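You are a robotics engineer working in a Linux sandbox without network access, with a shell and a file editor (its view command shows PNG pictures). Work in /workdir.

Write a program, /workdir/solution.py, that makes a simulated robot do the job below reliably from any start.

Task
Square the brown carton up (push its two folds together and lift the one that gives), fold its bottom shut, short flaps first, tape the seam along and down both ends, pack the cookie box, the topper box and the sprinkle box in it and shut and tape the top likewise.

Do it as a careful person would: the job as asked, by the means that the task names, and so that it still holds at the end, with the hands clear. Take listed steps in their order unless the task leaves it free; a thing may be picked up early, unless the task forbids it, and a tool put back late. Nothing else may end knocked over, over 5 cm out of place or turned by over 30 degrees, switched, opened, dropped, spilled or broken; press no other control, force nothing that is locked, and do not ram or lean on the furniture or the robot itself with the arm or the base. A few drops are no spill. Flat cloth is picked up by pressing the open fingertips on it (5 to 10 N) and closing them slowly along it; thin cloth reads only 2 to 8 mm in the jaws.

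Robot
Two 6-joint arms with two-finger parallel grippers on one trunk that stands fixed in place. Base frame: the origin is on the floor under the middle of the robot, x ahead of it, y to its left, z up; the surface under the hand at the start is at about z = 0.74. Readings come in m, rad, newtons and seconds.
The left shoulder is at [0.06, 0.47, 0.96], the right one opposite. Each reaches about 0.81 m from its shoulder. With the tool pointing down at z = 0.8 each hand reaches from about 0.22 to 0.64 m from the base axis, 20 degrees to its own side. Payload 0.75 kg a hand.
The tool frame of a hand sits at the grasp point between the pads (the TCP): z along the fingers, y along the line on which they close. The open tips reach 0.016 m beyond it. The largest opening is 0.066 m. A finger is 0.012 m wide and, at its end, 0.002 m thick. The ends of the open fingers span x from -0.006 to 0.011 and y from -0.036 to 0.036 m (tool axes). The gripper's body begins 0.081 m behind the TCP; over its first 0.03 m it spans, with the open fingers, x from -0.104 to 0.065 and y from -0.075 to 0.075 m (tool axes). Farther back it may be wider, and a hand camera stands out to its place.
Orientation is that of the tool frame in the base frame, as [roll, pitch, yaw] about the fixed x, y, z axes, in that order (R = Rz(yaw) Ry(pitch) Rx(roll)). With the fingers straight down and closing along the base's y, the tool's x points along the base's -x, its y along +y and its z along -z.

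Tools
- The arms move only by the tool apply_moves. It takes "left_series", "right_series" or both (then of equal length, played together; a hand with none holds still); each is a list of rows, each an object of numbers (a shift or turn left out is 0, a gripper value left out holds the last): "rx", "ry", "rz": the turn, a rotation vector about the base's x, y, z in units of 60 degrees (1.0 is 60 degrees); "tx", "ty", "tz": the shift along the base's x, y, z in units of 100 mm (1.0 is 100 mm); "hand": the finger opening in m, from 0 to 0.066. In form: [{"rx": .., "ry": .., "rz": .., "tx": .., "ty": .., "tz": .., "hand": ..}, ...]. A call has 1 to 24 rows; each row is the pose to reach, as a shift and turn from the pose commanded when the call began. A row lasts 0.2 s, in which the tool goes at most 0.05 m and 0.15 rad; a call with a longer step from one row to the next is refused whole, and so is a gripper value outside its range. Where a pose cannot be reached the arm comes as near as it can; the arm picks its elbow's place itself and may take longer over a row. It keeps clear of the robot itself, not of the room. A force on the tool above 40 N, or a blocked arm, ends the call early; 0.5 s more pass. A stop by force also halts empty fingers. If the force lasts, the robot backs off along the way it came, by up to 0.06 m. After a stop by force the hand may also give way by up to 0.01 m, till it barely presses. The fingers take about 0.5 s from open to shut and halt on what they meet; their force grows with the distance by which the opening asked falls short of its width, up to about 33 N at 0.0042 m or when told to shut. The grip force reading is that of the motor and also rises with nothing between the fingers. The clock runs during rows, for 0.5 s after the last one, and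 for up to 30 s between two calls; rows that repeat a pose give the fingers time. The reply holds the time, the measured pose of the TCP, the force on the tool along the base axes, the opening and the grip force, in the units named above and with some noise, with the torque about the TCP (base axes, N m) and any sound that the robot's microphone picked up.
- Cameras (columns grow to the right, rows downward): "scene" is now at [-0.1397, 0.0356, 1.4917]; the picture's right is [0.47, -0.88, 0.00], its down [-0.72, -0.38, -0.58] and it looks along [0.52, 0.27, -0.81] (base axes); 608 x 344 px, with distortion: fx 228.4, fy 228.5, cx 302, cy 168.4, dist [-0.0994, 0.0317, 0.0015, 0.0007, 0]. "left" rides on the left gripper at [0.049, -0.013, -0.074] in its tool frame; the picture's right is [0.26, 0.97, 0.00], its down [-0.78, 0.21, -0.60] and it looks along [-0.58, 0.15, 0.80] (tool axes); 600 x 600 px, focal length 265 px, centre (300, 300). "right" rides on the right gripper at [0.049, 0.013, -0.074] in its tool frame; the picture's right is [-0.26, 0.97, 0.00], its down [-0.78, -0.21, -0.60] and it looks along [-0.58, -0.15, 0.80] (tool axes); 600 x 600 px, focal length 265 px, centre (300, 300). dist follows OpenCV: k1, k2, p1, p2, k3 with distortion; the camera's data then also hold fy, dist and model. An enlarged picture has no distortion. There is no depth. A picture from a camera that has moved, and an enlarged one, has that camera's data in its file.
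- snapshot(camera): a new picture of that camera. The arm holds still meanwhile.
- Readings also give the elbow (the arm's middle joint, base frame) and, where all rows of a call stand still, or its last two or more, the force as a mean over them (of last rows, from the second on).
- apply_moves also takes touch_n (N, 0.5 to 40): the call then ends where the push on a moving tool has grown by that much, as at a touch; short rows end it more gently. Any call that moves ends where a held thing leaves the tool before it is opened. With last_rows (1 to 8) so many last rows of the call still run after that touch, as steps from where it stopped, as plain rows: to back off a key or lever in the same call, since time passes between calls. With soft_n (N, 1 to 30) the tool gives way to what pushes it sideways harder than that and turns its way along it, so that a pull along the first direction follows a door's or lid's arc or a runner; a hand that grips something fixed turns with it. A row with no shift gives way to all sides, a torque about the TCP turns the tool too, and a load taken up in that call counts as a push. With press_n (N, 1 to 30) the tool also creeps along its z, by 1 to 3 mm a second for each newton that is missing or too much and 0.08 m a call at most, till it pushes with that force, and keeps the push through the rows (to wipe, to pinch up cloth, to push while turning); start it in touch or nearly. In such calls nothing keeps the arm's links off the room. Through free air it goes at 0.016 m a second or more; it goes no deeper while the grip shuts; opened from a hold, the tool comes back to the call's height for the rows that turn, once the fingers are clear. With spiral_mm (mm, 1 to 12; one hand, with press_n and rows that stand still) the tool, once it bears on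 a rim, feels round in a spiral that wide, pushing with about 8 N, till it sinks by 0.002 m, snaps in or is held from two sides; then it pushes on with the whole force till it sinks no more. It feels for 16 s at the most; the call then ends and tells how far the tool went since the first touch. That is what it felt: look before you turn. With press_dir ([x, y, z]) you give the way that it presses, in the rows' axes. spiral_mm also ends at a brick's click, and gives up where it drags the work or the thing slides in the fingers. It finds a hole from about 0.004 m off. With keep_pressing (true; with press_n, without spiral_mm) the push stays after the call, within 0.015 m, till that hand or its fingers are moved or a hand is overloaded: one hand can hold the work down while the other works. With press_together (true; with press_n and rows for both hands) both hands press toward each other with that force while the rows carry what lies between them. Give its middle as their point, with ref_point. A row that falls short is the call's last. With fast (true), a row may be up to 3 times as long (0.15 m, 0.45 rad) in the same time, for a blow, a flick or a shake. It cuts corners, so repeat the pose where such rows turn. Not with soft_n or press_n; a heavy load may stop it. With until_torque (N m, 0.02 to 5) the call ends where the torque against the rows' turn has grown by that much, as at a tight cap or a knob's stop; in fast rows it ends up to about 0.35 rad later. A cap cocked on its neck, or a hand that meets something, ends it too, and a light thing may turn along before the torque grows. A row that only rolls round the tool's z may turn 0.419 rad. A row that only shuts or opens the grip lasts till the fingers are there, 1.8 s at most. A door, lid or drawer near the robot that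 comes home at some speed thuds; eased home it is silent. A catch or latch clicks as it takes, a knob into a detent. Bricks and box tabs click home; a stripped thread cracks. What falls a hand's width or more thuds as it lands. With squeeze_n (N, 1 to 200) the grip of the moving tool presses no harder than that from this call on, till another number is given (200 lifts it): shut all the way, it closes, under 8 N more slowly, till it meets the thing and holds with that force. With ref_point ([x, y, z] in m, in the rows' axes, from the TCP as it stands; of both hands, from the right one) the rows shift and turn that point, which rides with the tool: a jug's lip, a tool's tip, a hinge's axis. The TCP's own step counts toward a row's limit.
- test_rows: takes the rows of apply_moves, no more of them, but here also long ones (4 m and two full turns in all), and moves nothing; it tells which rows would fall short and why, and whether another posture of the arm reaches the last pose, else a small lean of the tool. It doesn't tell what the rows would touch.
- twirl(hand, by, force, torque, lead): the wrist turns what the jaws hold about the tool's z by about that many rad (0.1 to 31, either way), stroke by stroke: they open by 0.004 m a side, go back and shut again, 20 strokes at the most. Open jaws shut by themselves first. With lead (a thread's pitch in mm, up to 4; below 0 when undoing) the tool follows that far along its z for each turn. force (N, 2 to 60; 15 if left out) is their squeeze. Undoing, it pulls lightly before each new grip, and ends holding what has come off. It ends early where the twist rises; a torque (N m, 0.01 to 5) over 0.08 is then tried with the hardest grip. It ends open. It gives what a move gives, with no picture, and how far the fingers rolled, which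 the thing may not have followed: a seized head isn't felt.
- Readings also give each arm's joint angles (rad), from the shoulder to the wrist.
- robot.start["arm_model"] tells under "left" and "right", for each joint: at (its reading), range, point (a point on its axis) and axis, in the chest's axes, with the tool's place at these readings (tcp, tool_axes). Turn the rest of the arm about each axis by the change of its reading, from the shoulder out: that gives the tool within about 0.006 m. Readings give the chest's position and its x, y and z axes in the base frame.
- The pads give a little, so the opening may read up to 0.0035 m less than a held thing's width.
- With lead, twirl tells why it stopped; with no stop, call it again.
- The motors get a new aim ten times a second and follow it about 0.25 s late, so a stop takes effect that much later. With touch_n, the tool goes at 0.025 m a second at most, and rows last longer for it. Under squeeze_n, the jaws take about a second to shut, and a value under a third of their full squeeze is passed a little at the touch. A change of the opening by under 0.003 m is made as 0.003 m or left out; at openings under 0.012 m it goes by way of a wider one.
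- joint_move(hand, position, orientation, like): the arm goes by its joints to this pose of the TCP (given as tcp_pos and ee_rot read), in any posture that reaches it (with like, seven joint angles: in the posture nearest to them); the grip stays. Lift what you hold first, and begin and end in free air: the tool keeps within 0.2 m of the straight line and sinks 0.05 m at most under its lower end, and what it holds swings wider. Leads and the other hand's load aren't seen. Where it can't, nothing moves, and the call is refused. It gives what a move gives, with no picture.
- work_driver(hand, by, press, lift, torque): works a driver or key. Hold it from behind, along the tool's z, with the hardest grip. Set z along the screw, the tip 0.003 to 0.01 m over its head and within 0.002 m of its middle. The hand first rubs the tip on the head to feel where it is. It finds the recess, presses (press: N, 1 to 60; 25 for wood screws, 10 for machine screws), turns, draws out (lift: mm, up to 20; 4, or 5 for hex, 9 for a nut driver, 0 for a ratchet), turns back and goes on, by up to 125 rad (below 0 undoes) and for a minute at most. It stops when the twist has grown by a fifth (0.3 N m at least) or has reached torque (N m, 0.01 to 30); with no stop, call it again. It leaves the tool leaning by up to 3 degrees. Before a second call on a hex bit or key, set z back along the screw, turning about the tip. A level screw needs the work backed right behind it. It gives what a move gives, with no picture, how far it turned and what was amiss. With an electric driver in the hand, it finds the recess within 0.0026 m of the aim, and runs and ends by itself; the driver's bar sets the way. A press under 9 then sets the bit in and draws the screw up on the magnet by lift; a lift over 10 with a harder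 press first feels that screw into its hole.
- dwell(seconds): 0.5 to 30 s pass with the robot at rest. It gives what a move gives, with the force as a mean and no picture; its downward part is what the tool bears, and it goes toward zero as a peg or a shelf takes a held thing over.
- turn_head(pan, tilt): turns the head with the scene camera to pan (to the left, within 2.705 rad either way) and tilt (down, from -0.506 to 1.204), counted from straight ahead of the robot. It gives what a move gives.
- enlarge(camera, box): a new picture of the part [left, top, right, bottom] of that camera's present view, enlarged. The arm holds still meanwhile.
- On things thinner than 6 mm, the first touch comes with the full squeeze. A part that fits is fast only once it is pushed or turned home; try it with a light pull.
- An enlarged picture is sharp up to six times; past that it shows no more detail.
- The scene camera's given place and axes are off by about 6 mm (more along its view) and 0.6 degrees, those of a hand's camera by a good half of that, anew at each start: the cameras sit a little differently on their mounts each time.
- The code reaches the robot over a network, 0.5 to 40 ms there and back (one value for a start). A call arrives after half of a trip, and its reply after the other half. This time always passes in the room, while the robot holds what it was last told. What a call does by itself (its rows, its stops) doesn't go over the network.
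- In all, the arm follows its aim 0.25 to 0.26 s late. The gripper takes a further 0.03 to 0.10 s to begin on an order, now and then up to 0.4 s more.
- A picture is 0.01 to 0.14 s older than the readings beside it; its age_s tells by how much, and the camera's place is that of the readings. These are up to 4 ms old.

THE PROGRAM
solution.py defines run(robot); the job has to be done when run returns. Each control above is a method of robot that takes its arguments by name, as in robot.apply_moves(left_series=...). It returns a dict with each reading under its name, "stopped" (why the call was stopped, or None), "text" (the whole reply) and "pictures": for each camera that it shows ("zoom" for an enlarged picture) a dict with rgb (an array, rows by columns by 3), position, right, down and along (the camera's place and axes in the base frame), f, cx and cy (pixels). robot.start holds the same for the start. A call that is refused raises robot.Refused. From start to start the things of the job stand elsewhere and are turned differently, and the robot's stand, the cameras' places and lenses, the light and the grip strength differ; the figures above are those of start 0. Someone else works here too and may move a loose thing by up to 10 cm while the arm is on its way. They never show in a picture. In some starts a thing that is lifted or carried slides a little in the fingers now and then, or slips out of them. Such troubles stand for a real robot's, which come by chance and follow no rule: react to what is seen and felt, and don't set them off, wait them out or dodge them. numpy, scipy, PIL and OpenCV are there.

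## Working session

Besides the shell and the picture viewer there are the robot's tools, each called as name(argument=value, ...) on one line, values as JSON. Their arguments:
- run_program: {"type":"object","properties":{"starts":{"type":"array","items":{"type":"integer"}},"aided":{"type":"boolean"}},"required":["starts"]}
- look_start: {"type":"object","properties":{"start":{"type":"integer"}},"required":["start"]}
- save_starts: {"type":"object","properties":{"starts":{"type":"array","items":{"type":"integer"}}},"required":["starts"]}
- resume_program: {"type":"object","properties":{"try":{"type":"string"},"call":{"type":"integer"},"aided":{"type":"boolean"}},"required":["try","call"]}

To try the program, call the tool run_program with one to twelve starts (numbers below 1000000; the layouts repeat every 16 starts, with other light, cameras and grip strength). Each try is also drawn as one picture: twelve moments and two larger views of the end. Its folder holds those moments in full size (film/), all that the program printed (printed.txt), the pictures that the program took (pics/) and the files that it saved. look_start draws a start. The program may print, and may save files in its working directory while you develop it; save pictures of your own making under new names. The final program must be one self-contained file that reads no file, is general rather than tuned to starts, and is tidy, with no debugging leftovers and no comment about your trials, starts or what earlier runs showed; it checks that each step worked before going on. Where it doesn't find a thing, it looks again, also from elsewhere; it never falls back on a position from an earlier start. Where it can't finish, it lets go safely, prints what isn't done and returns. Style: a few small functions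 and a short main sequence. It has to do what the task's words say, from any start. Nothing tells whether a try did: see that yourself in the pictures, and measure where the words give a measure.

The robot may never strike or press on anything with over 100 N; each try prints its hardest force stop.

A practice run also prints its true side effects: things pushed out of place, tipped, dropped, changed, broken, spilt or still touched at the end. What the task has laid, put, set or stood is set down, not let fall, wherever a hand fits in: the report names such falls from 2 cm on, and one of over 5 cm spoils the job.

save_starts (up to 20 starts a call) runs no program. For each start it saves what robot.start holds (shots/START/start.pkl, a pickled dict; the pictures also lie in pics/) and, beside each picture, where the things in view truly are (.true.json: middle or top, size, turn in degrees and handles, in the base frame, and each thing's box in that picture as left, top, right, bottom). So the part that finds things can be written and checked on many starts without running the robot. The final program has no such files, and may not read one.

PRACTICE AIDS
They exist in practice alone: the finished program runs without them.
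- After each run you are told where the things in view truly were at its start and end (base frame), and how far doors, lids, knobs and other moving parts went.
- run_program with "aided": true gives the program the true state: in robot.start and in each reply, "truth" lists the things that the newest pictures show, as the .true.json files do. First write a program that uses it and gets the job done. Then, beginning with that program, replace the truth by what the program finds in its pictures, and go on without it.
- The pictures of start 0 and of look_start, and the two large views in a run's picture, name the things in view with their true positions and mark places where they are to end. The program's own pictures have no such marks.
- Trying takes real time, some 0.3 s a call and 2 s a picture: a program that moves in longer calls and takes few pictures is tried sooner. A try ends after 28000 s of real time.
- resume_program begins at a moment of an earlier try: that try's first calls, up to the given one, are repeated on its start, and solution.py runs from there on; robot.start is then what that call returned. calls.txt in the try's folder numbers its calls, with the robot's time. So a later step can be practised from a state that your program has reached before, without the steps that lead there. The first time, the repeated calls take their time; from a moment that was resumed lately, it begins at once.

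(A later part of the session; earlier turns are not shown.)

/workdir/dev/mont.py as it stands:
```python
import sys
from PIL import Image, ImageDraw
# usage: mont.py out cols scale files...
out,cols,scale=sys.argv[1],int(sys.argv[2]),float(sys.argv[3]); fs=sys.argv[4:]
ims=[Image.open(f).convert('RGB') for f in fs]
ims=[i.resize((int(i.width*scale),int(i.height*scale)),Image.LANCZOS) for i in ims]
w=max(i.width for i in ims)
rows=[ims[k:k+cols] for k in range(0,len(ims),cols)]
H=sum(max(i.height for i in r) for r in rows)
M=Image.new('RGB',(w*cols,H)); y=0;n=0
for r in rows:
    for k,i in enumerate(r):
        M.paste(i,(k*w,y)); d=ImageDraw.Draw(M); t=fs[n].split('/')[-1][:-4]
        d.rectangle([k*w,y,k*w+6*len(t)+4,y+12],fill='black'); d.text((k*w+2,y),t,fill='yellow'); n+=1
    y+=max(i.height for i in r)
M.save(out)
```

```bash
cd /workdir; grep -n "" runs/062_start39/log.txt | sed -n '/== splay /,$p' | cut -c1-200 | head -60; cat dev/sv.py
```

```text
117:== splay call 204 t=374 rt=963
118: see[205] carton upright [371 19] -19 skew0 fl3,-1 q0.98 err[-9 7]0.3
119:[205 374s] upright: Bt1 Bw90 rt1 c=[380 12 791] y-19 t0 
120:[207 383s] inside: Bb90 Bt1 Bw90 fb90 lb92 lt3 lw90 rb91 rt1 rw90 c=[380 12 791] y-19 t0 l[3 2 -1]w0 r[1 1 1]w0 
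121:[208 388s] splayed: Bb90 Bt-39 Bw90 fb90 ft-18 lb91 lt3 lw90 rb91 rt1 rw90 c=[356 -43 810] y-20 t17 l[1 -4 6]w0 r[4 2 6]w0 
122: see[211] carton upright [347 -66] -23 skew-0 fl-44,-14 q0.87 err[-8 1]0.1
123:[211 393s] upright: ft-17 lt3 lw90 rt1 c=[355 -67 791] y-23 t0 spr[220 10 -33] 
124:Trouble: a long flap does not stay out
125:[211 393s] trouble: ft-17 lt3 lw90 rt1 c=[355 -67 791] y-23 t0 
126: see[214] carton upright [348 -63] -22 skew0 fl-39,-16 q0.86 err[-7 3]0.2
127:[214 407s] upright: ft-17 lt3 lw90 rt1 c=[355 -67 791] y-23 t0 spr[220 10 -33] 
128:Trouble: the long flap is not between the fingers
129:[216 420s] trouble: Bb90 Bt-39 Bw90 fb90 ft-17 lb91 lt3 lw90 rb91 rt1 rw90 c=[357 -81 791] y-28 t0 r[-2 0 0]w0 
130: see[219] carton upright [351 -79] -27 skew-0 fl-40,-15 q0.87 err[-6 2]0.6
131:[219 423s] upright: fb90 ft-17 lt3 lw90 rt1 c=[357 -81 790] y-28 t1 spr[209 42 -32] 
132: see[226] carton upright [361 24] -19 skew-0 fl-36,-9 q0.98 err[-8 6]0.3
133:[226 444s] upright: Bt-38 Bw90 ft-7 rt1 c=[369 18 791] y-19 t0 
134:[228 452s] inside: Bb90 Bt-38 Bw90 fb90 ft-7 lb91 lt3 lw90 rb90 rt1 rw90 c=[368 18 791] y-19 t0 l[-3 1 -3]w0 r[1 1 0]w0 
135:[229 457s] splayed: Bb90 Bt-39 Bw90 fb90 ft-16 lb90 lt3 lw90 rb90 rt1 rw90 c=[349 -40 812] y-20 t19 l[2 -1 7]w0 r[6 3 8]w0 
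136: see[232] carton upright [337 -61] -21 skew-0 fl-41,-13 q0.87 err[-7 2]0.2
137:[232 462s] upright: Bt-39 ft-15 lt3 lw90 c=[344 -64 790] y-21 t0 spr[231 5 -32] 
138:Trouble: a long flap does not stay out
139:[232 462s] trouble: Bt-39 ft-15 lt3 lw90 c=[344 -64 790] y-21 t0 
140: see[235] carton upright [337 -61] -21 skew0 fl-41,-13 q0.86 err[-7 3]0.3
141:[235 474s] upright: Bt-39 ft-15 lt3 lw90 c=[344 -64 790] y-21 t0 spr[231 5 -32] 
142:[237 489s] inside: Bb90 Bt-39 Bw90 fb90 ft-15 lb90 lt3 lw90 rb90 rt1 rw90 c=[344 -64 791] y-21 t0 l[-2 0 2]w0 r[-1 3 1]w0 
143:[238 494s] splayed: Bb90 Bt-40 Bw90 fb90 ft-16 lb90 lt3 lw90 rb90 rt1 rw90 c=[323 -114 813] y-21 t20 l[3 -2 5]w0 r[3 1 3]w0 
144: see[241] carton upright [322 -120] -24 skew0 fl-40,-14 q0.92 err[-2 1]0.3
145:[241 499s] upright: fb90 ft-15 lb90 lt3 lw90 rt1 c=[325 -122 791] y-24 t0 spr[224 77 -33] 
146:Trouble: a long flap does not stay out
147:[241 499s] trouble: fb90 ft-15 lb90 lt3 lw90 rt1 c=[325 -122 791] y-24 t0 
148: see[244] carton upright [320 -120] -24 skew0 fl-41,-13 q0.92 err[-5 1]0.3
149:[244 511s] upright: fb90 ft-15 lb90 lt3 lw90 rt1 c=[325 -122 791] y-24 t0 spr[224 77 -33] 
150: see[251] carton upright [356 24] -19 skew0 fl-37,-10 q0.97 err[-8 6]0.1
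151:[251 532s] upright: Bt-39 Bw90 ft-10 rt1 c=[365 18 791] y-19 t0 
152:[253 539s] inside: Bb90 Bt-39 Bw90 fb90 ft-10 lb90 lt3 lw90 rb90 rt1 rw90 c=[365 18 791] y-19 t0 l[0 1 -2]w0 r[1 2 3]w0 
153:[254 544s] splayed: Bb90 Bt-40 Bw90 fb89 ft-16 lb90 lt3 lw90 rb90 rt1 rw90 c=[344 -37 812] y-19 t20 l[3 -1 7]w0 r[5 3 6]w0 
154: see[257] carton upright [335 -57] -24 skew0 fl-42,-13 q0.87 err[-8 3]0.0
155:[257 549s] upright: Bt-40 ft-15 lt3 lw90 c=[342 -61 791] y-24 t1 spr[233 13 -33] 
156:Trouble: a long flap does not stay out
157:[257 549s] trouble: Bt-40 ft-15 lt3 lw90 c=[342 -61 791] y-24 t1 
158:FAILED splay Trouble('gave up') ['g:9']
159:[259 564s] fail: Bt-40 ft-15 lt3 lw90 c=[342 -61 791] y-24 t1 
import sys,glob,pickle,cv2,numpy as np
from PIL import Image
# sv cols scale gamma pattern... : montage of see/*.pkl pictures
cols,s,g=int(sys.argv[1]),float(sys.argv[2]),float(sys.argv[3]); ims=[]
for p in sys.argv[4:]:
    r,k=p.split(':')
    for f in sorted(glob.glob(f'/workdir/runs/{r}/see/{k}*.pkl')):
        im=pickle.load(open(f,'rb'))['pic']['rgb']; im=((im/255.)**g*255).astype('uint8'); im=cv2.resize(im,(int(608*s),int(608*s*im.shape[0]/im.shape[1])),interpolation=cv2.INTER_AREA)
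        cv2.putText(im,f.split('/')[-3][-7:]+' '+f.split('/')[-1][:-4],(2,12),0,.4,(0,0,255)); ims.append(im)
H=max(i.shape[0] for i in ims); ims=[np.pad(i,((0,H-i.shape[0]),(0,0),(0,0))) for i in ims]
while len(ims)%cols: ims.append(ims[0]*0)
Image.fromarray(np.vstack([np.hstack(ims[i:i+cols]) for i in range(0,len(ims),cols)])).save('/workdir/v/a.png')
```

```bash
cd /workdir; grep -n -B6 -A22 "held thing" runs/062_start35/log.txt | cut -c1-200 | head -60; grep -l "held thing" runs/0[56]*/log.txt; sed -n 160,168p runs/062_start34/calls.txt | cut -c1-200
```

```text
164- see[287] carton top shut [507 -63] -43 skew0 fl-45,-45 q0.93 err[-7 8]0.6
165-[287 572s] top shut: Bb90 Bt90 Bw91 fb90 ft90 lb90 lt92 lw89 rb90 rt90 rw89 c=[514 -71 790] y-44 t0 l[-4 -2 2]w59 
166-== tape2 call 287 t=572 rt=1444
167- see[288] carton top shut [507 -63] -43 skew0 fl-45,-45 q0.93 err[-7 8]0.6
168-[288 572s] top shut: Bb90 Bt90 Bw91 fb90 ft90 lb90 lt92 lw89 rb90 rt90 rw89 c=[514 -71 790] y-44 t0 l[-4 -2 2]w59 
169-[296 583s] gun gripped: Bb90 Bt90 Bw91 fb90 ft90 lb90 lt92 rb90 rt90 rw89 c=[514 -71 790] y-44 t0 l[0 1 2]w59 r[1 -2 0]w23 
170:  !! 297 stopped in row 8 (right hand): the held thing left the tool; the commanded pose is now the measured one {}
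171:Trouble: stopped in row 8 (right hand): the held thing left the tool; the commanded pose is now the measured one
172-[297 586s] trouble: Bb90 Bt89 Bw91 fb90 ft88 lb90 lt92 rb90 rt90 rw89 c=[514 -71 790] y-44 t0 l[0 0 0]w60 r[0 0 0]w0 
173- see[300] carton top shut [508 -64] -44 skew0 fl-45,-45 q0.92 err[-6 8]0.1
174-[300 592s] top shut: Bb90 Bt87 Bw91 fb90 ft86 lb90 lt92 lw89 rb90 rt90 rw89 c=[514 -72 790] y-44 t0 l[0 0 -2]w60 
175- see[302] gun [427 -276]-20 q0.92 err[-6 4]-0.0
176-  ?? 304 right limit [ 0.487  0.155  2.    -3.037 -0.898  0.775] [ 0.383 -0.281  0.883]
177-[308 606s] gun gripped: Bb90 Bt78 Bw91 fb90 ft76 lb90 lt92 rb90 rt89 rw89 c=[514 -71 790] y-44 t0 l[2 2 -9]w60 r[1 0 0]w22 
178-[309 608s] reared: Bb90 Bt78 Bw91 fb90 ft76 lb90 lt92 rb90 rt89 rw89 c=[514 -71 790] y-44 t0 l[2 2 -9]w60 r[-2 2 3]w22 
179- see[314] roller err[-6 0] 0 5 q0.78
180-[314] felt top [85 62 -35] true[82 -25 69] cant[-4 -6] lag[-2 -3 -4] sh[0 -45 21] Tq0.57 w21.6 c[6 -7 0]-0 g[-43 -7 -21] 
181-[319] press [125 2 -52] true[125 -4 13] cant[-4 -4] lag[2 1 -3] sh[9 -19 21] Tq-0.78 w21.9 c[5 -7 0]-0 g[-46 -4 -23] 
182-[320] roll [125 30 -52] true[123 -8 27] cant[-1 -2] lag[7 4 6] sh[7 -19 21] Tq-0.90 w22.2 c[2 -7 0]-2 rip g[-46 -3 -21] 
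183-[321] far top [119 102 -49] true[85 -2 95] cant[5 -1] lag[40 -3 1] sh[0 -19 21] Tq-0.15 w23.7 c[-1 -8 0]-4 rip g[-44 0 -19] 
184- see[328] roller err[1 5] -1 5 q0.63
185-[328] felt top [85 62 0] true[95 6 72] cant[4 -5] lag[0 0 -2] sh[0 -19 27] Tq0.18 w21.6 c[-1 -8 0]-4 g[-35 -8 -18] 
186-[330] press [85 62 0] true[81 0 67] cant[3 -3] lag[-2 5 4] sh[-16 -18 27] Tq0.25 w21.6 c[-1 -8 0]-4 rip g[-35 -8 -16] 
187-[331] far edge [119 62 0] true[116 1 62] cant[3 -2] lag[-5 1 6] sh[-16 -18 23] Tq0.08 w21.6 c[-1 -8 0]-4 rip g[-36 -9 -17] 
188-[333] press [90 62 0] true[81 -3 66] cant[4 -3] lag[0 2 2] sh[-16 -18 23] Tq0.45 w21.6 c[-1 -8 0]-4 rip g[-36 -9 -16] 
189-[334] roll [60 62 0] true[60 -5 65] cant[3 -3] lag[-7 4 0] sh[-16 -18 21] Tq0.20 w21.6 c[-1 -8 0]-4 rip g[-35 -9 -16] 
190-[335] roll [30 62 0] true[31 -5 65] cant[3 -3] lag[-9 3 0] sh[-16 -18 22] Tq0.22 w21.6 c[-1 -8 0]-4 rip g[-35 -10 -15] 
191-[336] roll [-3 62 0] true[-5 -7 66] cant[3 -2] lag[-6 3 0] sh[-16 -18 22] Tq0.22 w21.6 c[-1 -8 0]-4 rip g[-35 -9 -14] 
192-[338] roll [-30 62 8] true[-29 -8 65] cant[3 -2] lag[-6 3 0] sh[-16 -18 22] Tq-0.02 w21.6 c[-1 -8 0]-4 rip g[-33 -9 -12] 
193-[339] roll [-60 62 8] true[-62 -9 66] cant[4 -3] lag[-3 4 0] sh[-16 -18 21] Tq0.11 w21.6 c[-1 -8 0]-4 rip g[-34 -10 -12] 
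runs/061_start26/log.txt
runs/062_start34/log.txt
runs/062_start35/log.txt
160 279.2 s apply_moves
161 280.0 s apply_moves
162 281.1 s apply_moves
163 281.8 s apply_moves
164 283.9 s apply_moves
165 288.2 s apply_moves
166 289.3 s apply_moves
167 293.2 s joint_move
168 296.4 s apply_moves
```

```bash
cd /workdir; python dev/mont.py v/a.png 2 0.8 runs/062_start34/film/09_280s.png runs/062_start34/film/10_314s.png; ls runs/062_start34/ runs/062_start34/see | head -60 | tr '\n' ' '
```

```text
runs/062_start34/: calls.txt film film.png log.txt main_used.py pics printed.txt see solution.py st  runs/062_start34/see: 002_survey_s.pkl 005_survey_z.pkl 007_survey_z.pkl 009_survey_z.pkl 011_survey_z.pkl 013_survey_z.pkl 015_survey_z.pkl 017_survey_z.pkl 019_survey_l.pkl 020_survey_r.pkl 022_open_z.pkl 028_open_z.pkl 034_open_z.pkl 040_open_z.pkl 046_open_z.pkl 062_open_z.pkl 063_stand_z.pkl 072_stand_z.pkl 073_tuck_z.pkl 079_shut_z.pkl 086_shut_z.pkl 100_tape_z.pkl 102_tape_z.pkl 106_tape_z.pkl 116_tape_z.pkl 129_tape_z.pkl 149_tape_z.pkl 171_tape_z.pkl 172_tape_z.pkl 174_tape_r.pkl 176_gun_z.pkl 177_gun_z.pkl 178_gun_r.pkl 179_gun_l.pkl 181_gun_s.pkl 182_gun_z.pkl 184_gun_s.pkl 185_gun_z.pkl 189_gun_z.pkl 197_gun_z.pkl 198_gun_z.pkl 202_gun_z.pkl 213_fail_z.pkl 
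```

View /workdir/v/a.png

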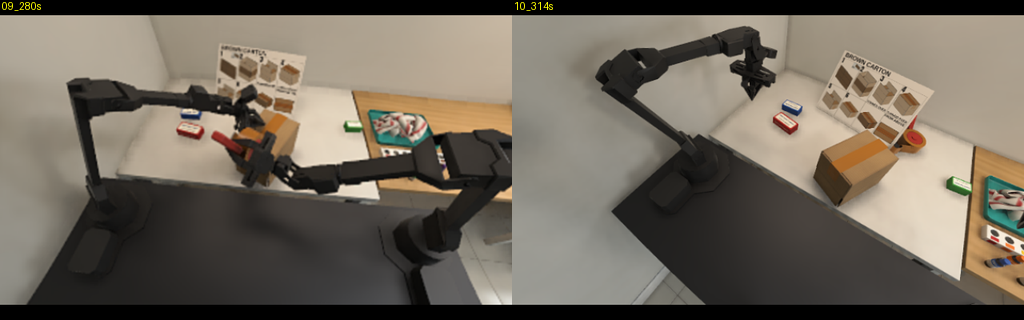

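```bash
cd /workdir; grep -n -B3 -A16 "held thing" runs/061_start26/log.txt | cut -c1-200 | head -50; grep -h "thud" runs/0[456]*/log.txt | cut -c1-150 | head -20; grep -c "" runs/06*/log.txt | tr '\n' ' '
```

```text
164- see[285] carton top shut [504 -61] -40 skew0 fl-0,0 q0.97 err[-4 8]1.3
165-[285 483s] top shut: Bb90 Bt90 Bw88 fb90 ft90 lb90 lt90 lw92 rb90 rt90 rw92 c=[508 -69 790] y-41 t0 l[-4 -3 0]w60 
166-[292 493s] gun gripped: Bb90 Bt90 Bw88 fb90 ft90 lt90 rb90 rt90 rw92 c=[507 -69 790] y-41 t0 l[-4 -3 0]w60 r[0 -1 1]w23 
167:  !! 293 stopped in row 9 (right hand): the held thing left the tool; the commanded pose is now the measured one {}
168:FAILED gun2 Trouble('stopped in row 9 (right hand): the held thing left the tool; the commanded pose is now the measured one') ['g:11', 'fetch_gun:1113', 'go:258', 'move:251']
169-[293 496s] fail: Bb90 Bt88 Bw88 fb90 ft88 lb90 lt90 rb90 rt90 rw92 c=[508 -69 790] y-41 t0 l[0 0 0]w60 r[0 0 0]w0 
  !! 391 None {'heard': 'thud'}
  !! 165 stopped in row 16 (right hand): the held thing left the tool; the commanded pose is now the measured one {'heard': 'thud'}
runs/060_start16/log.txt:136 runs/060_start19/log.txt:61 runs/060_start20/log.txt:61 runs/060_start21/log.txt:67 runs/060_start22/log.txt:99 runs/060_start25/log.txt:56 runs/061_start22/log.txt:74 runs/061_start24/log.txt:73 runs/061_start25/log.txt:189 runs/061_start26/log.txt:169 runs/061_start28/log.txt:194 runs/061_start31/log.txt:187 runs/062_start22/log.txt:267 runs/062_start24/log.txt:232 runs/062_start26/log.txt:243 runs/062_start31/log.txt:231 runs/062_start32/log.txt:237 runs/062_start33/log.txt:320 runs/062_start34/log.txt:139 runs/062_start35/log.txt:232 runs/062_start36/log.txt:242 runs/062_start37/log.txt:274 runs/062_start39/log.txt:159 runs/062_start43/log.txt:280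 
```

```bash
cd /workdir; for r in runs/06*; do python - "$r" <<'E'
import re,sys
L=open(sys.argv[1]+'/log.txt').read().splitlines(); prev=None; out=[]
for l in L:
    m=re.search(r'^\[(\d+)\] (.*?) \[.* g\[\s*(-?\d+)\s+(-?\d+)\s+(-?\d+)\]',l)
    if 'gun gripped' in l: prev=None
    if m:
        g=[int(m.group(k)) for k in (3,4,5)]
        if prev is None: out.append('|%s'%g)
        elif max(abs(a-b) for a,b in zip(g,prev))>7: out.append('%s:%s %s'%(m.group(1),m.group(2),g))
        prev=g
print(sys.argv[1][5:],' '.join(out))
E
done
```

```text
060_start16 |[-49, -6, -6] 147:felt top [-39, 2, -7] 161:cut [-42, -6, -4]
060_start19 |[-52, -2, -13]
060_start20 |[-52, -1, -6]
060_start21 |[-49, 8, -13]
060_start22 |[-43, -2, -15]
060_start25 
061_start22 
061_start24 |[-48, -1, -8]
061_start25 |[-53, -9, -8] 126:felt top [-43, -8, -8] 144:felt top [-34, 5, -3] 157:cut [-38, -8, -1] |[-53, -8, -9] 332:felt top [-37, 2, -1] 346:cut [-42, -8, 2]
061_start26 |[-50, -2, -11]
061_start28 |[-49, -4, -15] 143:felt top [-36, -6, -13] |[-47, -5, 9] 310:felt top [-43, -5, 12] 329:felt top [-36, -6, 18]
061_start31 |[-49, -6, -15] 128:felt top [-40, -6, -13] 147:felt top [-36, 1, -8] 161:cut [-38, -12, -9] |[-48, -5, -15] 308:felt top [-39, -6, -17]
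062_start22 |[-45, -1, -15]
062_start24 |[-50, -1, -5] 127:felt top [-39, -1, -8] |[-45, 2, -5]
062_start26 |[-49, -2, -11] 189:felt top [-41, 6, -2] |[-46, -1, -15] 378:felt top [-37, 3, -6]
062_start31 |[-47, -5, -14] 125:felt top [-36, -3, -19] |[-43, 1, -10] |[-48, -4, -16] 358:felt top [-40, -4, -17]
062_start32 |[-48, -5, -6] |[-48, -5, -6] |[-43, 1, -8] 388:cut [-46, -4, -6] |[-43, 1, -9] 431:cut [-45, -4, -7]
062_start33 |[-41, 0, -9] 124:felt top [-33, 3, -12] |[-40, 1, -9] |[-40, 0, -10] 291:press [-34, 2, 6] 297:cut [-38, -9, -4] |[-42, 0, -14] 456:felt top [-36, 0, -14] 479:felt top [-26, -1, -8] |[-42, -1, -11] 543:felt top [-31, -2, -5]
062_start34 |[-48, 0, -11]
062_start35 |[-49, -8, -13] 130:felt top [-40, -7, -15] 150:felt top [-30, 4, -9] 164:cut [-34, -5, -11] |[-43, -7, -21] 328:felt top [-35, -8, -18] 349:felt top [-24, 2, -7] 361:cut [-30, -8, -9] |[-28, 2, -11] 405:cut [-33, -9, -12]
062_start36 |[-55, -1, -7] |[-55, -1, -3]
062_start37 |[-46, 8, -15] |[-52, 9, -15] |[-50, 7, -16] |[-56, 1, -12]
062_start39 |[-43, -13, -11] 134:felt top [-35, -12, -8] 154:felt top [-22, 5, -3] 168:cut [-26, -13, -5]
062_start43 |[-51, -4, -3] |[-51, -3, -3] |[-49, -4, -5] |[-42, -1, -6] |[-43, 0, -7]
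```

```bash
cd /workdir; grep -h "!!" runs/062_*/log.txt | grep -v "'heard': 'snap'\|'heard': 'rip" | cut -c1-260 | sort | uniq -c | sort -rn | head -30; for s in 22 24 26 31 32 33 35 36 37 43; do echo "s$s"; grep -h "??" runs/062_start$s/log.txt | cut -c1-90 | head -12; done
```

```text
      1   !! 488 None {'the right forearm leant on something, up to 6 N': ''}
      1   !! 48 stopped in row 3 (left hand): the force on the tool passed its limit at 40 N (the readings are from after the stop); the {}
      1   !! 469 None {'heard': 'snap, rip'}
      1   !! 461 None {'heard': 'snap, rip'}
      1   !! 456 None {'right hand out of reach, approached as far as the arm can': "row 2 (row 2: the arm would meet the robot's body; short by 0.005 m and 0.017 rad)"}
      1   !! 451 None {'right hand out of reach, approached as far as the arm can': "row 1 (row 1: the arm would meet the robot's body; short by 0.011 m and 0.017 rad)"}
      1   !! 449 None {'heard': 'snap, rip, snap, rip'}
      1   !! 448 None {'right hand out of reach, approached as far as the arm can': "row 5 (row 5: the arm would meet the robot's body; short by 0.005 m and 0.0 rad)"}
      1   !! 413 None {'right hand out of reach, approached as far as the arm can': "row 1 (row 1: the arm would meet the robot's body; short by 0.012 m and 0.017 rad)"}
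      1   !! 413 None {'right hand out of reach, approached as far as the arm can': "row 1 (row 1: the arm would meet the robot's body; short by 0.01 m and 0.017 rad)"}
      1   !! 412 None {'right hand out of reach, approached as far as the arm can': "row 1 (row 1: the arm would meet the robot's body; short by 0.004 m and 0.017 rad)"}
      1   !! 411 None {'right hand out of reach, approached as far as the arm can': "row 1 (row 1: the arm would meet the robot's body; short by 0.005 m and 0.017 rad)"}
      1   !! 410 None {'right hand out of reach, approached as far as the arm can': "row 5 (row 5: the arm would meet the robot's body; short by 0.004 m and 0.0 rad)"}
      1   !! 410 None {'right hand out of reach, approached as far as the arm can': "row 2 (row 2: the arm would meet the robot's body; short by 0.006 m and 0.035 rad)"}
      1   !! 409 None {'right hand out of reach, approached as far as the arm can': "row 2 (row 2: the arm would meet the robot's body; short by 0.012 m and 0.017 rad)"}
      1   !! 403 None {'heard': 'snap, rip'}
      1   !! 402 None {'heard': 'snap, rip'}
      1   !! 391 None {'heard': 'thud'}
      1   !! 356 None {'heard': 'snap, rip'}
      1   !! 351 None {'heard': 'snap, rip, snap, rip'}
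      1   !! 350 None {'heard': 'snap, rip, snap, rip'}
      1   !! 347 None {'heard': 'snap, rip, snap, rip'}
      1   !! 341 None {'right hand out of reach, approached as far as the arm can': 'row 1 (row 1: the arm is stretched; short by 0.04 m and 0.052 rad)'}
      1   !! 340 None {'right hand out of reach, approached as far as the arm can': 'row 1 (row 1: the arm is stretched; short by 0.005 m and 0.035 rad)'}
      1   !! 339 None {'right hand out of reach, approached as far as the arm can': 'row 1 (row 1: the arm is stretched; short by 0.049 m and 0.07 rad)'}
      1   !! 337 None {'right hand out of reach, approached as far as the arm can': 'row 1 (row 1: the arm is stretched; short by 0.045 m and 0.052 rad)'}
      1   !! 337 None {'right hand out of reach, approached as far as the arm can': 'row 1 (row 1: the arm is stretched; short by 0.023 m and 0.052 rad)'}
      1   !! 335 None {'right hand out of reach, approached as far as the arm can': 'row 12 (row 12: the arm is stretched; short by 0.023 m and 0.052 rad)'}
      1   !! 335 None {'right hand out of reach, approached as far as the arm can': 'row 1 (row 1: the arm is stretched; short by 0.03 m and 0.017 rad)'}
      1   !! 333 None {'right hand out of reach, approached as far as the arm can': 'row 12 (row 12: the arm is stretched; short by 0.007 m and 0.0 rad)'}
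s22
  ?? 43 left sing [ 0.79   0.382  2.23   0.     0.181 -0.001] [0.333 0.195 0.77 ]
  ?? 44 left sing [ 0.795  0.355  2.286 -0.     0.152 -0.   ] [0.321 0.204 0.77 ]
  ?? 105 left wrist 0.587 [0.383 0.112 0.991]
  ?? 105 right wrist 0.587 [ 0.383 -0.112  0.991]
  ?? 106 left wrist 0.597 [0.392 0.112 0.975]
  ?? 106 right wrist 0.597 [ 0.392 -0.112  0.975]
  ?? 107 left wrist 0.595 [0.392 0.112 0.969]
  ?? 107 right wrist 0.595 [ 0.392 -0.112  0.969]
  ?? 108 left wrist 0.588 [0.389 0.112 0.989]
  ?? 108 right wrist 0.588 [ 0.389 -0.112  0.989]
  ?? 118 right wrist 0.598 [ 0.307 -0.002  1.04 ]
  ?? 212 right wrist 0.586 [ 0.527 -0.179  0.96 ]
s24
  ?? 61 left wrist 0.596 [0.388 0.112 0.981]
  ?? 61 right wrist 0.596 [ 0.388 -0.112  0.981]
  ?? 62 left wrist 0.594 [0.388 0.112 0.975]
  ?? 62 right wrist 0.594 [ 0.388 -0.112  0.975]
  ?? 63 left wrist 0.592 [0.388 0.112 0.969]
  ?? 63 right wrist 0.592 [ 0.388 -0.112  0.969]
  ?? 64 left wrist 0.585 [0.385 0.112 0.989]
  ?? 64 right wrist 0.585 [ 0.385 -0.112  0.989]
  ?? 74 right wrist 0.592 [ 0.292 -0.002  1.04 ]
  ?? 186 right wrist 0.592 [ 0.537 -0.177  0.954]
  ?? 232 right wrist 0.593 [ 0.538 -0.177  0.954]
  ?? 310 right wrist 0.597 [0.386 0.011 0.898]
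s26
  ?? 35 left sing [ 0.675  0.218  2.42  -0.     0.155 -0.   ] [0.323 0.26  0.79 ]
  ?? 36 left sing [ 0.675  0.254  2.421 -0.     0.117 -0.   ] [0.323 0.26  0.78 ]
  ?? 37 left sing [ 0.675  0.291  2.422 -0.     0.08  -0.   ] [0.323 0.26  0.77 ]
  ?? 38 left sing [ 0.542  0.341  2.316 -0.     0.136 -0.   ] [0.373 0.282 0.77 ]
  ?? 41 left sing [ 0.573  0.199  2.454 -0.     0.14   0.   ] [0.335 0.293 0.79 ]
  ?? 42 left sing [ 0.573  0.237  2.455 -0.     0.1    0.   ] [0.335 0.293 0.78 ]
  ?? 43 left sing [ 0.573  0.275  2.456 -0.     0.062  0.   ] [0.335 0.293 0.77 ]
  ?? 47 left sing [ 0.531  0.228  2.4   -0.     0.164  0.   ] [0.355 0.297 0.79 ]
  ?? 48 left sing [ 0.531  0.264  2.401 -0.     0.127  0.   ] [0.355 0.297 0.78 ]
  ?? 49 left sing [ 0.531  0.301  2.402 -0.     0.09   0.   ] [0.355 0.297 0.77 ]
  ?? 54 left sing [ 0.727  0.379  2.236 -0.     0.178  0.   ] [0.348 0.214 0.77 ]
  ?? 55 left sing [ 0.727  0.379  2.236 -0.     0.178  0.   ] [0.348 0.214 0.77 ]
s31
  ?? 37 left sing [ 0.802  0.395  2.201 -0.     0.196  0.   ] [0.335 0.186 0.77 ]
  ?? 38 left sing [ 0.795  0.355  2.286 -0.     0.152 -0.   ] [0.321 0.204 0.77 ]
  ?? 304 right wrist 0.604 [ 0.513 -0.02   0.964]
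  ?? 305 right wrist 0.586 [ 0.498 -0.015  0.899]
  ?? 417 right wrist 0.587 [ 0.595 -0.26   0.88 ]
s32
  ?? 36 left sing [0.851 0.307 2.315 0.    0.17  0.   ] [0.301 0.196 0.78 ]
  ?? 37 left sing [ 0.851  0.341  2.315  0.     0.136 -0.   ] [0.301 0.196 0.77 ]
  ?? 58 left elbow 0.531 [0.296 0.297 0.999]
  ?? 257 right wrist 0.601 [ 0.511 -0.022  0.964]
  ?? 264 right sing [ 0.94   0.159  2.218  1.584  0.191 -0.208] [ 0.295 -0.084  0.889]
  ?? 356 right wrist 0.593 [ 0.602 -0.26   0.88 ]
  ?? 399 right wrist 0.590 [ 0.598 -0.26   0.88 ]
  ?? 442 right wrist 0.590 [ 0.598 -0.26   0.88 ]
s33
  ?? 35 left sing [ 0.494  0.213  2.428 -0.     0.152  0.   ] [0.355 0.312 0.79 ]
  ?? 36 left sing [ 0.494  0.25   2.429 -0.     0.113  0.   ] [0.355 0.312 0.78 ]
  ?? 37 left sing [ 0.494  0.287  2.43  -0.     0.075  0.   ] [0.355 0.312 0.77 ]
  ?? 38 left sing [ 0.795  0.355  2.286 -0.     0.152  0.   ] [0.321 0.204 0.77 ]
  ?? 58 left elbow 0.532 [0.295 0.316 1.003]
  ?? 74 right wrist 0.585 [ 0.27  -0.001  1.04 ]
  ?? 308 right wrist 0.599 [ 0.53  -0.154  0.954]
  ?? 386 right wrist 0.587 [0.371 0.009 0.898]
  ?? 387 right wrist 0.590 [0.366 0.017 0.891]
  ?? 388 right wrist 0.587 [0.338 0.033 0.829]
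  ?? 389 right wrist 0.586 [0.338 0.033 0.822]
  ?? 390 right wrist 0.588 [0.341 0.032 0.838]
s35
  ?? 42 right sing [ 0.96   0.328  2.273 -0.     0.191 -0.   ] [ 0.276 -0.162  0.78 ]
  ?? 43 left sing [ 0.882  0.396  2.2   -0.001  0.197  0.002] [0.311 0.165 0.77 ]
  ?? 43 right sing [ 0.96   0.361  2.274 -0.     0.158 -0.   ] [ 0.276 -0.162  0.77 ]
  ?? 44 left sing [0.795 0.355 2.286 0.    0.152 0.   ] [0.321 0.204 0.77 ]
  ?? 175 right wrist 0.593 [ 0.526 -0.159  0.954]
  ?? 264 right wrist 0.599 [ 0.504 -0.019  0.964]
  ?? 271 right sing [ 0.946  0.151  2.231  1.595  0.2   -0.228] [ 0.289 -0.085  0.889]
  ?? 304 right limit [ 0.487  0.155  2.    -3.037 -0.898  0.775] [ 0.383 -0.281  0.883]
s36
  ?? 42 left sing [ 0.89   0.392  2.208 -0.     0.193 -0.   ] [0.307 0.165 0.77 ]
  ?? 43 left sing [ 0.89   0.392  2.208 -0.     0.193 -0.   ] [0.307 0.165 0.77 ]
  ?? 102 left elbow 0.531 [0.295 0.311 1.003]
  ?? 240 right wrist 0.590 [ 0.521 -0.157  0.954]
  ?? 319 right wrist 0.587 [0.352 0.025 0.883]
  ?? 322 right wrist 0.586 [0.334 0.03  0.853]
  ?? 328 right wrist 0.588 [ 0.494 -0.041  0.97 ]
  ?? 329 right wrist 0.594 [ 0.497 -0.003  0.899]
s37
  ?? 64 left elbow 0.532 [0.286 0.318 1.007]
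  ?? 235 right wrist 0.595 [ 0.525 -0.152  0.954]
  ?? 314 right wrist 0.586 [0.353 0.023 0.883]
  ?? 317 right wrist 0.585 [0.335 0.028 0.853]
  ?? 323 right wrist 0.587 [ 0.495 -0.044  0.97 ]
  ?? 324 right wrist 0.592 [ 0.498 -0.007  0.899]
  ?? 425 left wrist 0.591 [ 0.538 -0.053  1.02 ]
  ?? 471 right wrist 0.590 [ 0.603 -0.273  0.88 ]
s43
  ?? 265 right wrist 0.599 [ 0.505 -0.02   0.964]
  ?? 431 right wrist 0.597 [ 0.602 -0.248  0.88 ]
  ?? 475 right wrist 0.596 [ 0.601 -0.25   0.88 ]
  ?? 520 right wrist 0.596 [ 0.601 -0.25   0.88 ]
```

```bash
cd /workdir; sed -n '/== tape2/,$p' runs/062_start43/log.txt | cut -c1-190 | head -75
```

```text
== tape2 call 288 t=509 rt=1301
 see[289] carton top shut [504 -59] -41 skew-0 fl-45,-45 q0.97 err[-9 1]-0.3
[289 509s] top shut: Bb90 Bt90 Bw90 fb90 ft90 lb90 lt91 lw90 rb90 rt90 rw90 c=[513 -60 790] y-40 t0 l[-3 0 0]w60 
[297 521s] gun gripped: Bb90 Bt90 Bw90 fb90 ft90 lt91 rb90 rt90 rw90 c=[510 -54 790] y-40 t0 l[1 0 -1]w60 r[1 0 1]w23 
[298 524s] reared: Bb90 Bt90 Bw90 fb90 ft90 lb90 lt91 rb90 rt90 rw90 c=[511 -54 790] y-40 t0 l[1 -1 -1]w60 r[1 0 3]w22 
 see[306] roller err[-7 -12] -0 -2 q0.73
[306] felt top [85 62 -35] true[85 -46 63] cant[-2 0] lag[0 -1 -2] sh[0 -45 5] Tq0.35 w22.0 c[6 5 0]1 g[-51 -3 -3] 
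[312] press [125 2 -52] true[125 3 7] cant[-1 0] lag[2 -3 -7] sh[0 3 5] Tq-0.69 w22.0 c[6 5 0]1 rip g[-52 -1 -2] 
  !! 313 None {'heard': 'snap, rip, snap, rip'}
[313] roll [125 30 -52] true[124 0 20] cant[-1 0] lag[4 2 3] sh[-2 3 5] Tq-0.83 w22.3 c[6 5 0]1 snap, rip g[-51 1 -3] 
[314] far top [119 102 -49] true[81 6 95] cant[2 1] lag[40 -6 -2] sh[-6 3 5] Tq-0.16 w22.7 c[6 7 0]2 rip g[-51 1 -2] 
 see[320] roller err[-3 -4] -2 4 q0.67
[320] felt top [85 62 0] true[86 10 66] cant[-1 -3] lag[1 -1 -3] sh[-6 3 10] Tq0.15 w22.0 c[6 7 0]2 g[-47 -2 -6] 
[322] press [85 62 0] true[89 -10 65] cant[-2 -3] lag[-3 2 2] sh[-4 -15 10] Tq0.44 w22.0 c[6 7 0]2 g[-48 -3 -6] 
[323] far edge [119 62 0] true[125 -16 52] cant[-2 -1] lag[-3 5 12] sh[-4 -15 9] Tq0.08 w22.0 c[6 7 0]2 rip g[-48 -3 -5] 
[325] press [90 62 0] true[90 -12 64] cant[-2 -2] lag[1 0 0] sh[-4 -15 9] Tq0.39 w22.0 c[6 7 0]2 rip g[-48 -4 -5] 
[326] roll [60 62 0] true[72 -17 64] cant[-2 -1] lag[-11 5 1] sh[-4 -15 9] Tq0.17 w22.0 c[6 7 0]2 g[-47 -3 -5] 
[327] roll [30 62 0] true[44 -16 64] cant[-2 -1] lag[-11 4 0] sh[-4 -15 8] Tq0.22 w22.0 c[6 7 0]2 g[-48 -3 -5] 
[328] roll [-3 62 0] true[10 -16 64] cant[-2 -1] lag[-11 3 0] sh[-4 -15 8] Tq0.14 w22.0 c[6 7 0]2 g[-48 -4 -5] 
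 see[332] roller err[18 5] -1 2 q0.69
[332] felt top [85 62 0] true[89 -11 82] cant[-2 -2] lag[-3 -2 -1] sh[-4 -15 26] Tq0.14 w22.0 c[6 7 0]2 g[-47 -3 -4] 
[334] press [85 62 0] true[65 -29 65] cant[-2 1] lag[-2 9 18] sh[-26 -20 26] Tq0.15 w22.0 c[6 7 0]2 g[-48 -3 -4] 
[335] press [85 62 0] true[65 -21 64] cant[-2 -1] lag[-2 2 1] sh[-26 -20 8] Tq0.29 w22.0 c[6 7 0]2 g[-48 -3 -4] 
[336] far edge [119 62 0] true[99 -16 63] cant[-1 -2] lag[-2 -3 0] sh[-26 -20 7] Tq0.24 w22.0 c[6 7 0]2 g[-48 -3 -4] 
[338] press [90 62 0] true[67 -19 63] cant[-1 -1] lag[1 -1 1] sh[-26 -20 7] Tq0.48 w22.0 c[6 7 0]2 g[-48 -3 -4] 
[339] roll [60 62 0] true[44 -22 63] cant[-2 -1] lag[-7 3 0] sh[-26 -20 6] Tq0.21 w22.0 c[6 7 0]2 g[-48 -4 -4] 
[340] roll [30 62 0] true[17 -22 62] cant[-2 -1] lag[-8 2 0] sh[-26 -20 6] Tq0.21 w22.0 c[6 7 0]2 g[-48 -4 -4] 
  !! 341 None {'heard': 'snap'}
[341] roll [-3 62 0] true[-14 -20 62] cant[-2 -1] lag[-8 3 0] sh[-26 -20 6] Tq0.21 w22.0 c[6 7 0]2 snap g[-48 -4 -5] 
 see[345] roller err[14 7] -4 1 q0.70
[345] felt top [85 62 0] true[67 -18 81] cant[-2 -1] lag[-4 -4 -1] sh[-26 -20 25] Tq0.14 w22.0 c[6 7 0]2 g[-47 -4 -4] 
[347] press [85 62 0] true[70 -27 63] cant[-2 1] lag[-3 8 18] sh[-22 -20 25] Tq0.16 w22.0 c[6 7 0]2 g[-49 -3 -4] 
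[348] press [85 62 0] true[68 -22 63] cant[-2 -1] lag[-2 1 1] sh[-22 -20 7] Tq0.35 w22.0 c[6 7 0]2 g[-49 -4 -4] 
[349] far edge [119 62 0] true[100 -19 63] cant[-2 -1] lag[0 -3 0] sh[-22 -20 6] Tq0.29 w22.0 c[6 7 0]2 g[-48 -3 -4] 
[351] press [90 62 0] true[69 -23 62] cant[-1 0] lag[2 1 0] sh[-22 -20 6] Tq0.39 w22.0 c[6 7 0]2 g[-48 -3 -4] 
[352] roll [60 62 0] true[49 -24 62] cant[-2 0] lag[-7 2 0] sh[-22 -20 5] Tq0.22 w22.0 c[6 7 0]2 g[-48 -4 -4] 
[353] roll [30 62 0] true[20 -22 62] cant[-2 0] lag[-8 2 0] sh[-22 -20 5] Tq0.20 w22.0 c[6 7 0]2 g[-48 -4 -4] 
[354] roll [-3 62 0] true[-14 -23 62] cant[-2 0] lag[-7 3 0] sh[-22 -20 5] Tq0.23 w22.0 c[6 7 0]2 g[-48 -5 -4] 
Trouble: the tape does not stick
[355 598s] trouble: Bb90 Bt88 Bw90 fb90 ft90 lb90 lt91 rb90 rt90 rw90 c=[510 -52 790] y-39 t0 l[1 -2 -2]w60 r[-3 -3 -5]w22 
 see[365] carton top shut [503 -52] -39 skew-0 fl-45,-45 q0.97 err[-7 0]0.1
[365 616s] top shut: Bb90 Bt88 Bw90 fb90 ft90 lb90 lt91 lw90 rb90 rt90 rw90 c=[510 -52 790] y-39 t0 l[1 -2 -2]w60 
 see[367] gun [444 -323]9 q0.93 err[-6 0]-1.1
[373 626s] gun gripped: Bb90 Bt88 Bw90 fb90 ft90 lt91 rb90 rt90 rw90 c=[509 -47 790] y-38 t0 l[-1 -1 -2]w60 r[-1 1 1]w23 
[374 629s] reared: Bb90 Bt88 Bw90 fb90 ft89 lb90 lt91 rb90 rt90 rw90 c=[509 -47 790] y-38 t0 l[0 -1 -2]w60 r[2 -3 3]w22 
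 see[381] roller err[-2 -6] -1 3 q0.68
[381] felt top [85 62 0] true[89 9 65] cant[-1 -3] lag[0 -1 -3] sh[0 0 7] Tq0.20 w22.0 c[6 5 0]1 rip g[-49 -4 -5] 
[383] press [85 62 0] true[86 -9 63] cant[-1 -1] lag[-2 0 2] sh[-3 -12 7] Tq0.34 w22.0 c[6 5 0]1 g[-49 -4 -4] 
[384] far edge [119 62 0] true[125 -10 49] cant[-1 -1] lag[-6 3 13] sh[-3 -12 5] Tq0.06 w22.0 c[6 5 0]1 rip g[-49 -3 -4] 
[386] press [90 62 0] true[88 -7 62] cant[-1 -2] lag[1 -1 0] sh[-3 -12 5] Tq0.49 w22.0 c[6 5 0]1 rip g[-50 -4 -4] 
[387] roll [60 62 0] true[69 -11 62] cant[-1 -1] lag[-9 2 0] sh[-3 -12 4] Tq0.16 w22.0 c[6 5 0]1 rip g[-49 -4 -5] 
[388] roll [30 62 0] true[38 -11 62] cant[-2 -1] lag[-8 2 0] sh[-3 -12 5] Tq0.17 w22.0 c[6 5 0]1 rip g[-49 -4 -5] 
[389] roll [-3 62 0] true[6 -11 62] cant[-1 -1] lag[-9 2 0] sh[-3 -12 5] Tq0.19 w22.0 c[6 5 0]1 rip g[-49 -5 -5] 
[391] roll [-30 62 8] true[-22 -10 62] cant[-1 -1] lag[-5 2 0] sh[-3 -12 5] Tq0.07 w22.0 c[6 5 0]1 rip g[-49 -5 -5] 
[392] roll [-60 62 8] true[-53 -8 62] cant[-1 -1] lag[-6 1 0] sh[-3 -12 4] Tq0.09 w22.0 c[6 5 0]1 rip g[-49 -5 -5] 
[393] roll [-90 62 8] true[-83 -7 63] cant[-1 -2] lag[-5 2 0] sh[-3 -12 4] Tq0.09 w22.0 c[6 5 0]1 rip g[-49 -5 -5] 
[394] near top [-127 62 8] true[-124 -10 53] cant[-1 0] lag[-1 3 10] sh[-3 -12 4] Tq0.16 w22.0 c[6 5 0]1 rip g[-49 -6 -4] 
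 see[404] roller err[10 -1] 4 1 q0.77
[404] felt top [-90 62 80] true[-90 1 63] cant[6 -1] lag[4 -6 -3] sh[-3 -12 0] Tq-0.06 w22.0 c[6 5 0]1 g[-43 -1 -5] 
  !! 409 None {'right hand out of reach, approached as far as the arm can': "row 2 (row 2: the arm would meet the robot's body; short by 0.012 m and 0.017 rad)"}
  !! 410 None {'right hand out of reach, approached as far as the arm can': "row 2 (row 2: the arm would meet the robot's body; short by 0.006 m and 0.035 rad)"}
[410] press [-125 37 80] true[-155 1 52] cant[5 -3] lag[0 -11 -29] sh[-38 -15 -15] Tq0.32 w22.0 c[6 5 0]1 g[-43 -1 -5] 
  !! 411 None {'right hand out of reach, approached as far as the arm can': "row 1 (row 1: the arm would meet the robot's body; short by 0.005 m and 0.017 rad)"}
  !! 412 None {'right hand out of reach, approached as far as the arm can': "row 1 (row 1: the arm would meet the robot's body; short by 0.004 m and 0.017 rad)"}
  !! 413 None {'right hand out of reach, approached as far as the arm can': "row 1 (row 1: the arm would meet the robot's body; short by 0.012 m and 0.017 rad)"}
[413] roll [-125 20 80] true[-153 2 52] cant[5 -3] lag[-1 -11 -45] sh[-38 -15 -15] Tq0.45 w22.0 c[6 5 0]1 g[-43 -1 -6] 
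[414] roll [-125 2 74] true[-146 -1 33] cant[5 -3] lag[-8 -8 -45] sh[-37 -15 -15] Tq0.64 w22.0 c[6 5 0]1 g[-43 -2 -5] 
[420] cut [-130 5 30] true[-136 -8 10] cant[5 -3] lag[3 -1 -22] sh[-11 -15 -15] Tq0.31 w22.0 c[6 5 0]1 g[-47 -5 -5] 
  !! 421 None {'heard': 'snap'}
 see[429] carton top shut [503 -48] -37 skew0 fl-45,-45 q0.97
[429 708s] top shut: ft89 
  ?? 431 right wrist 0.597 [ 0.602 -0.248  0.88 ]
 see[433] tape@right [12 12 12 12]
 see[433] tape@right [17 16 16 16 16 16 16 16 16 16 16 16 17 16 16 16 16 16 16 16 16 17 17 17]
 see[433] tape@right [0 0 0 0]
```

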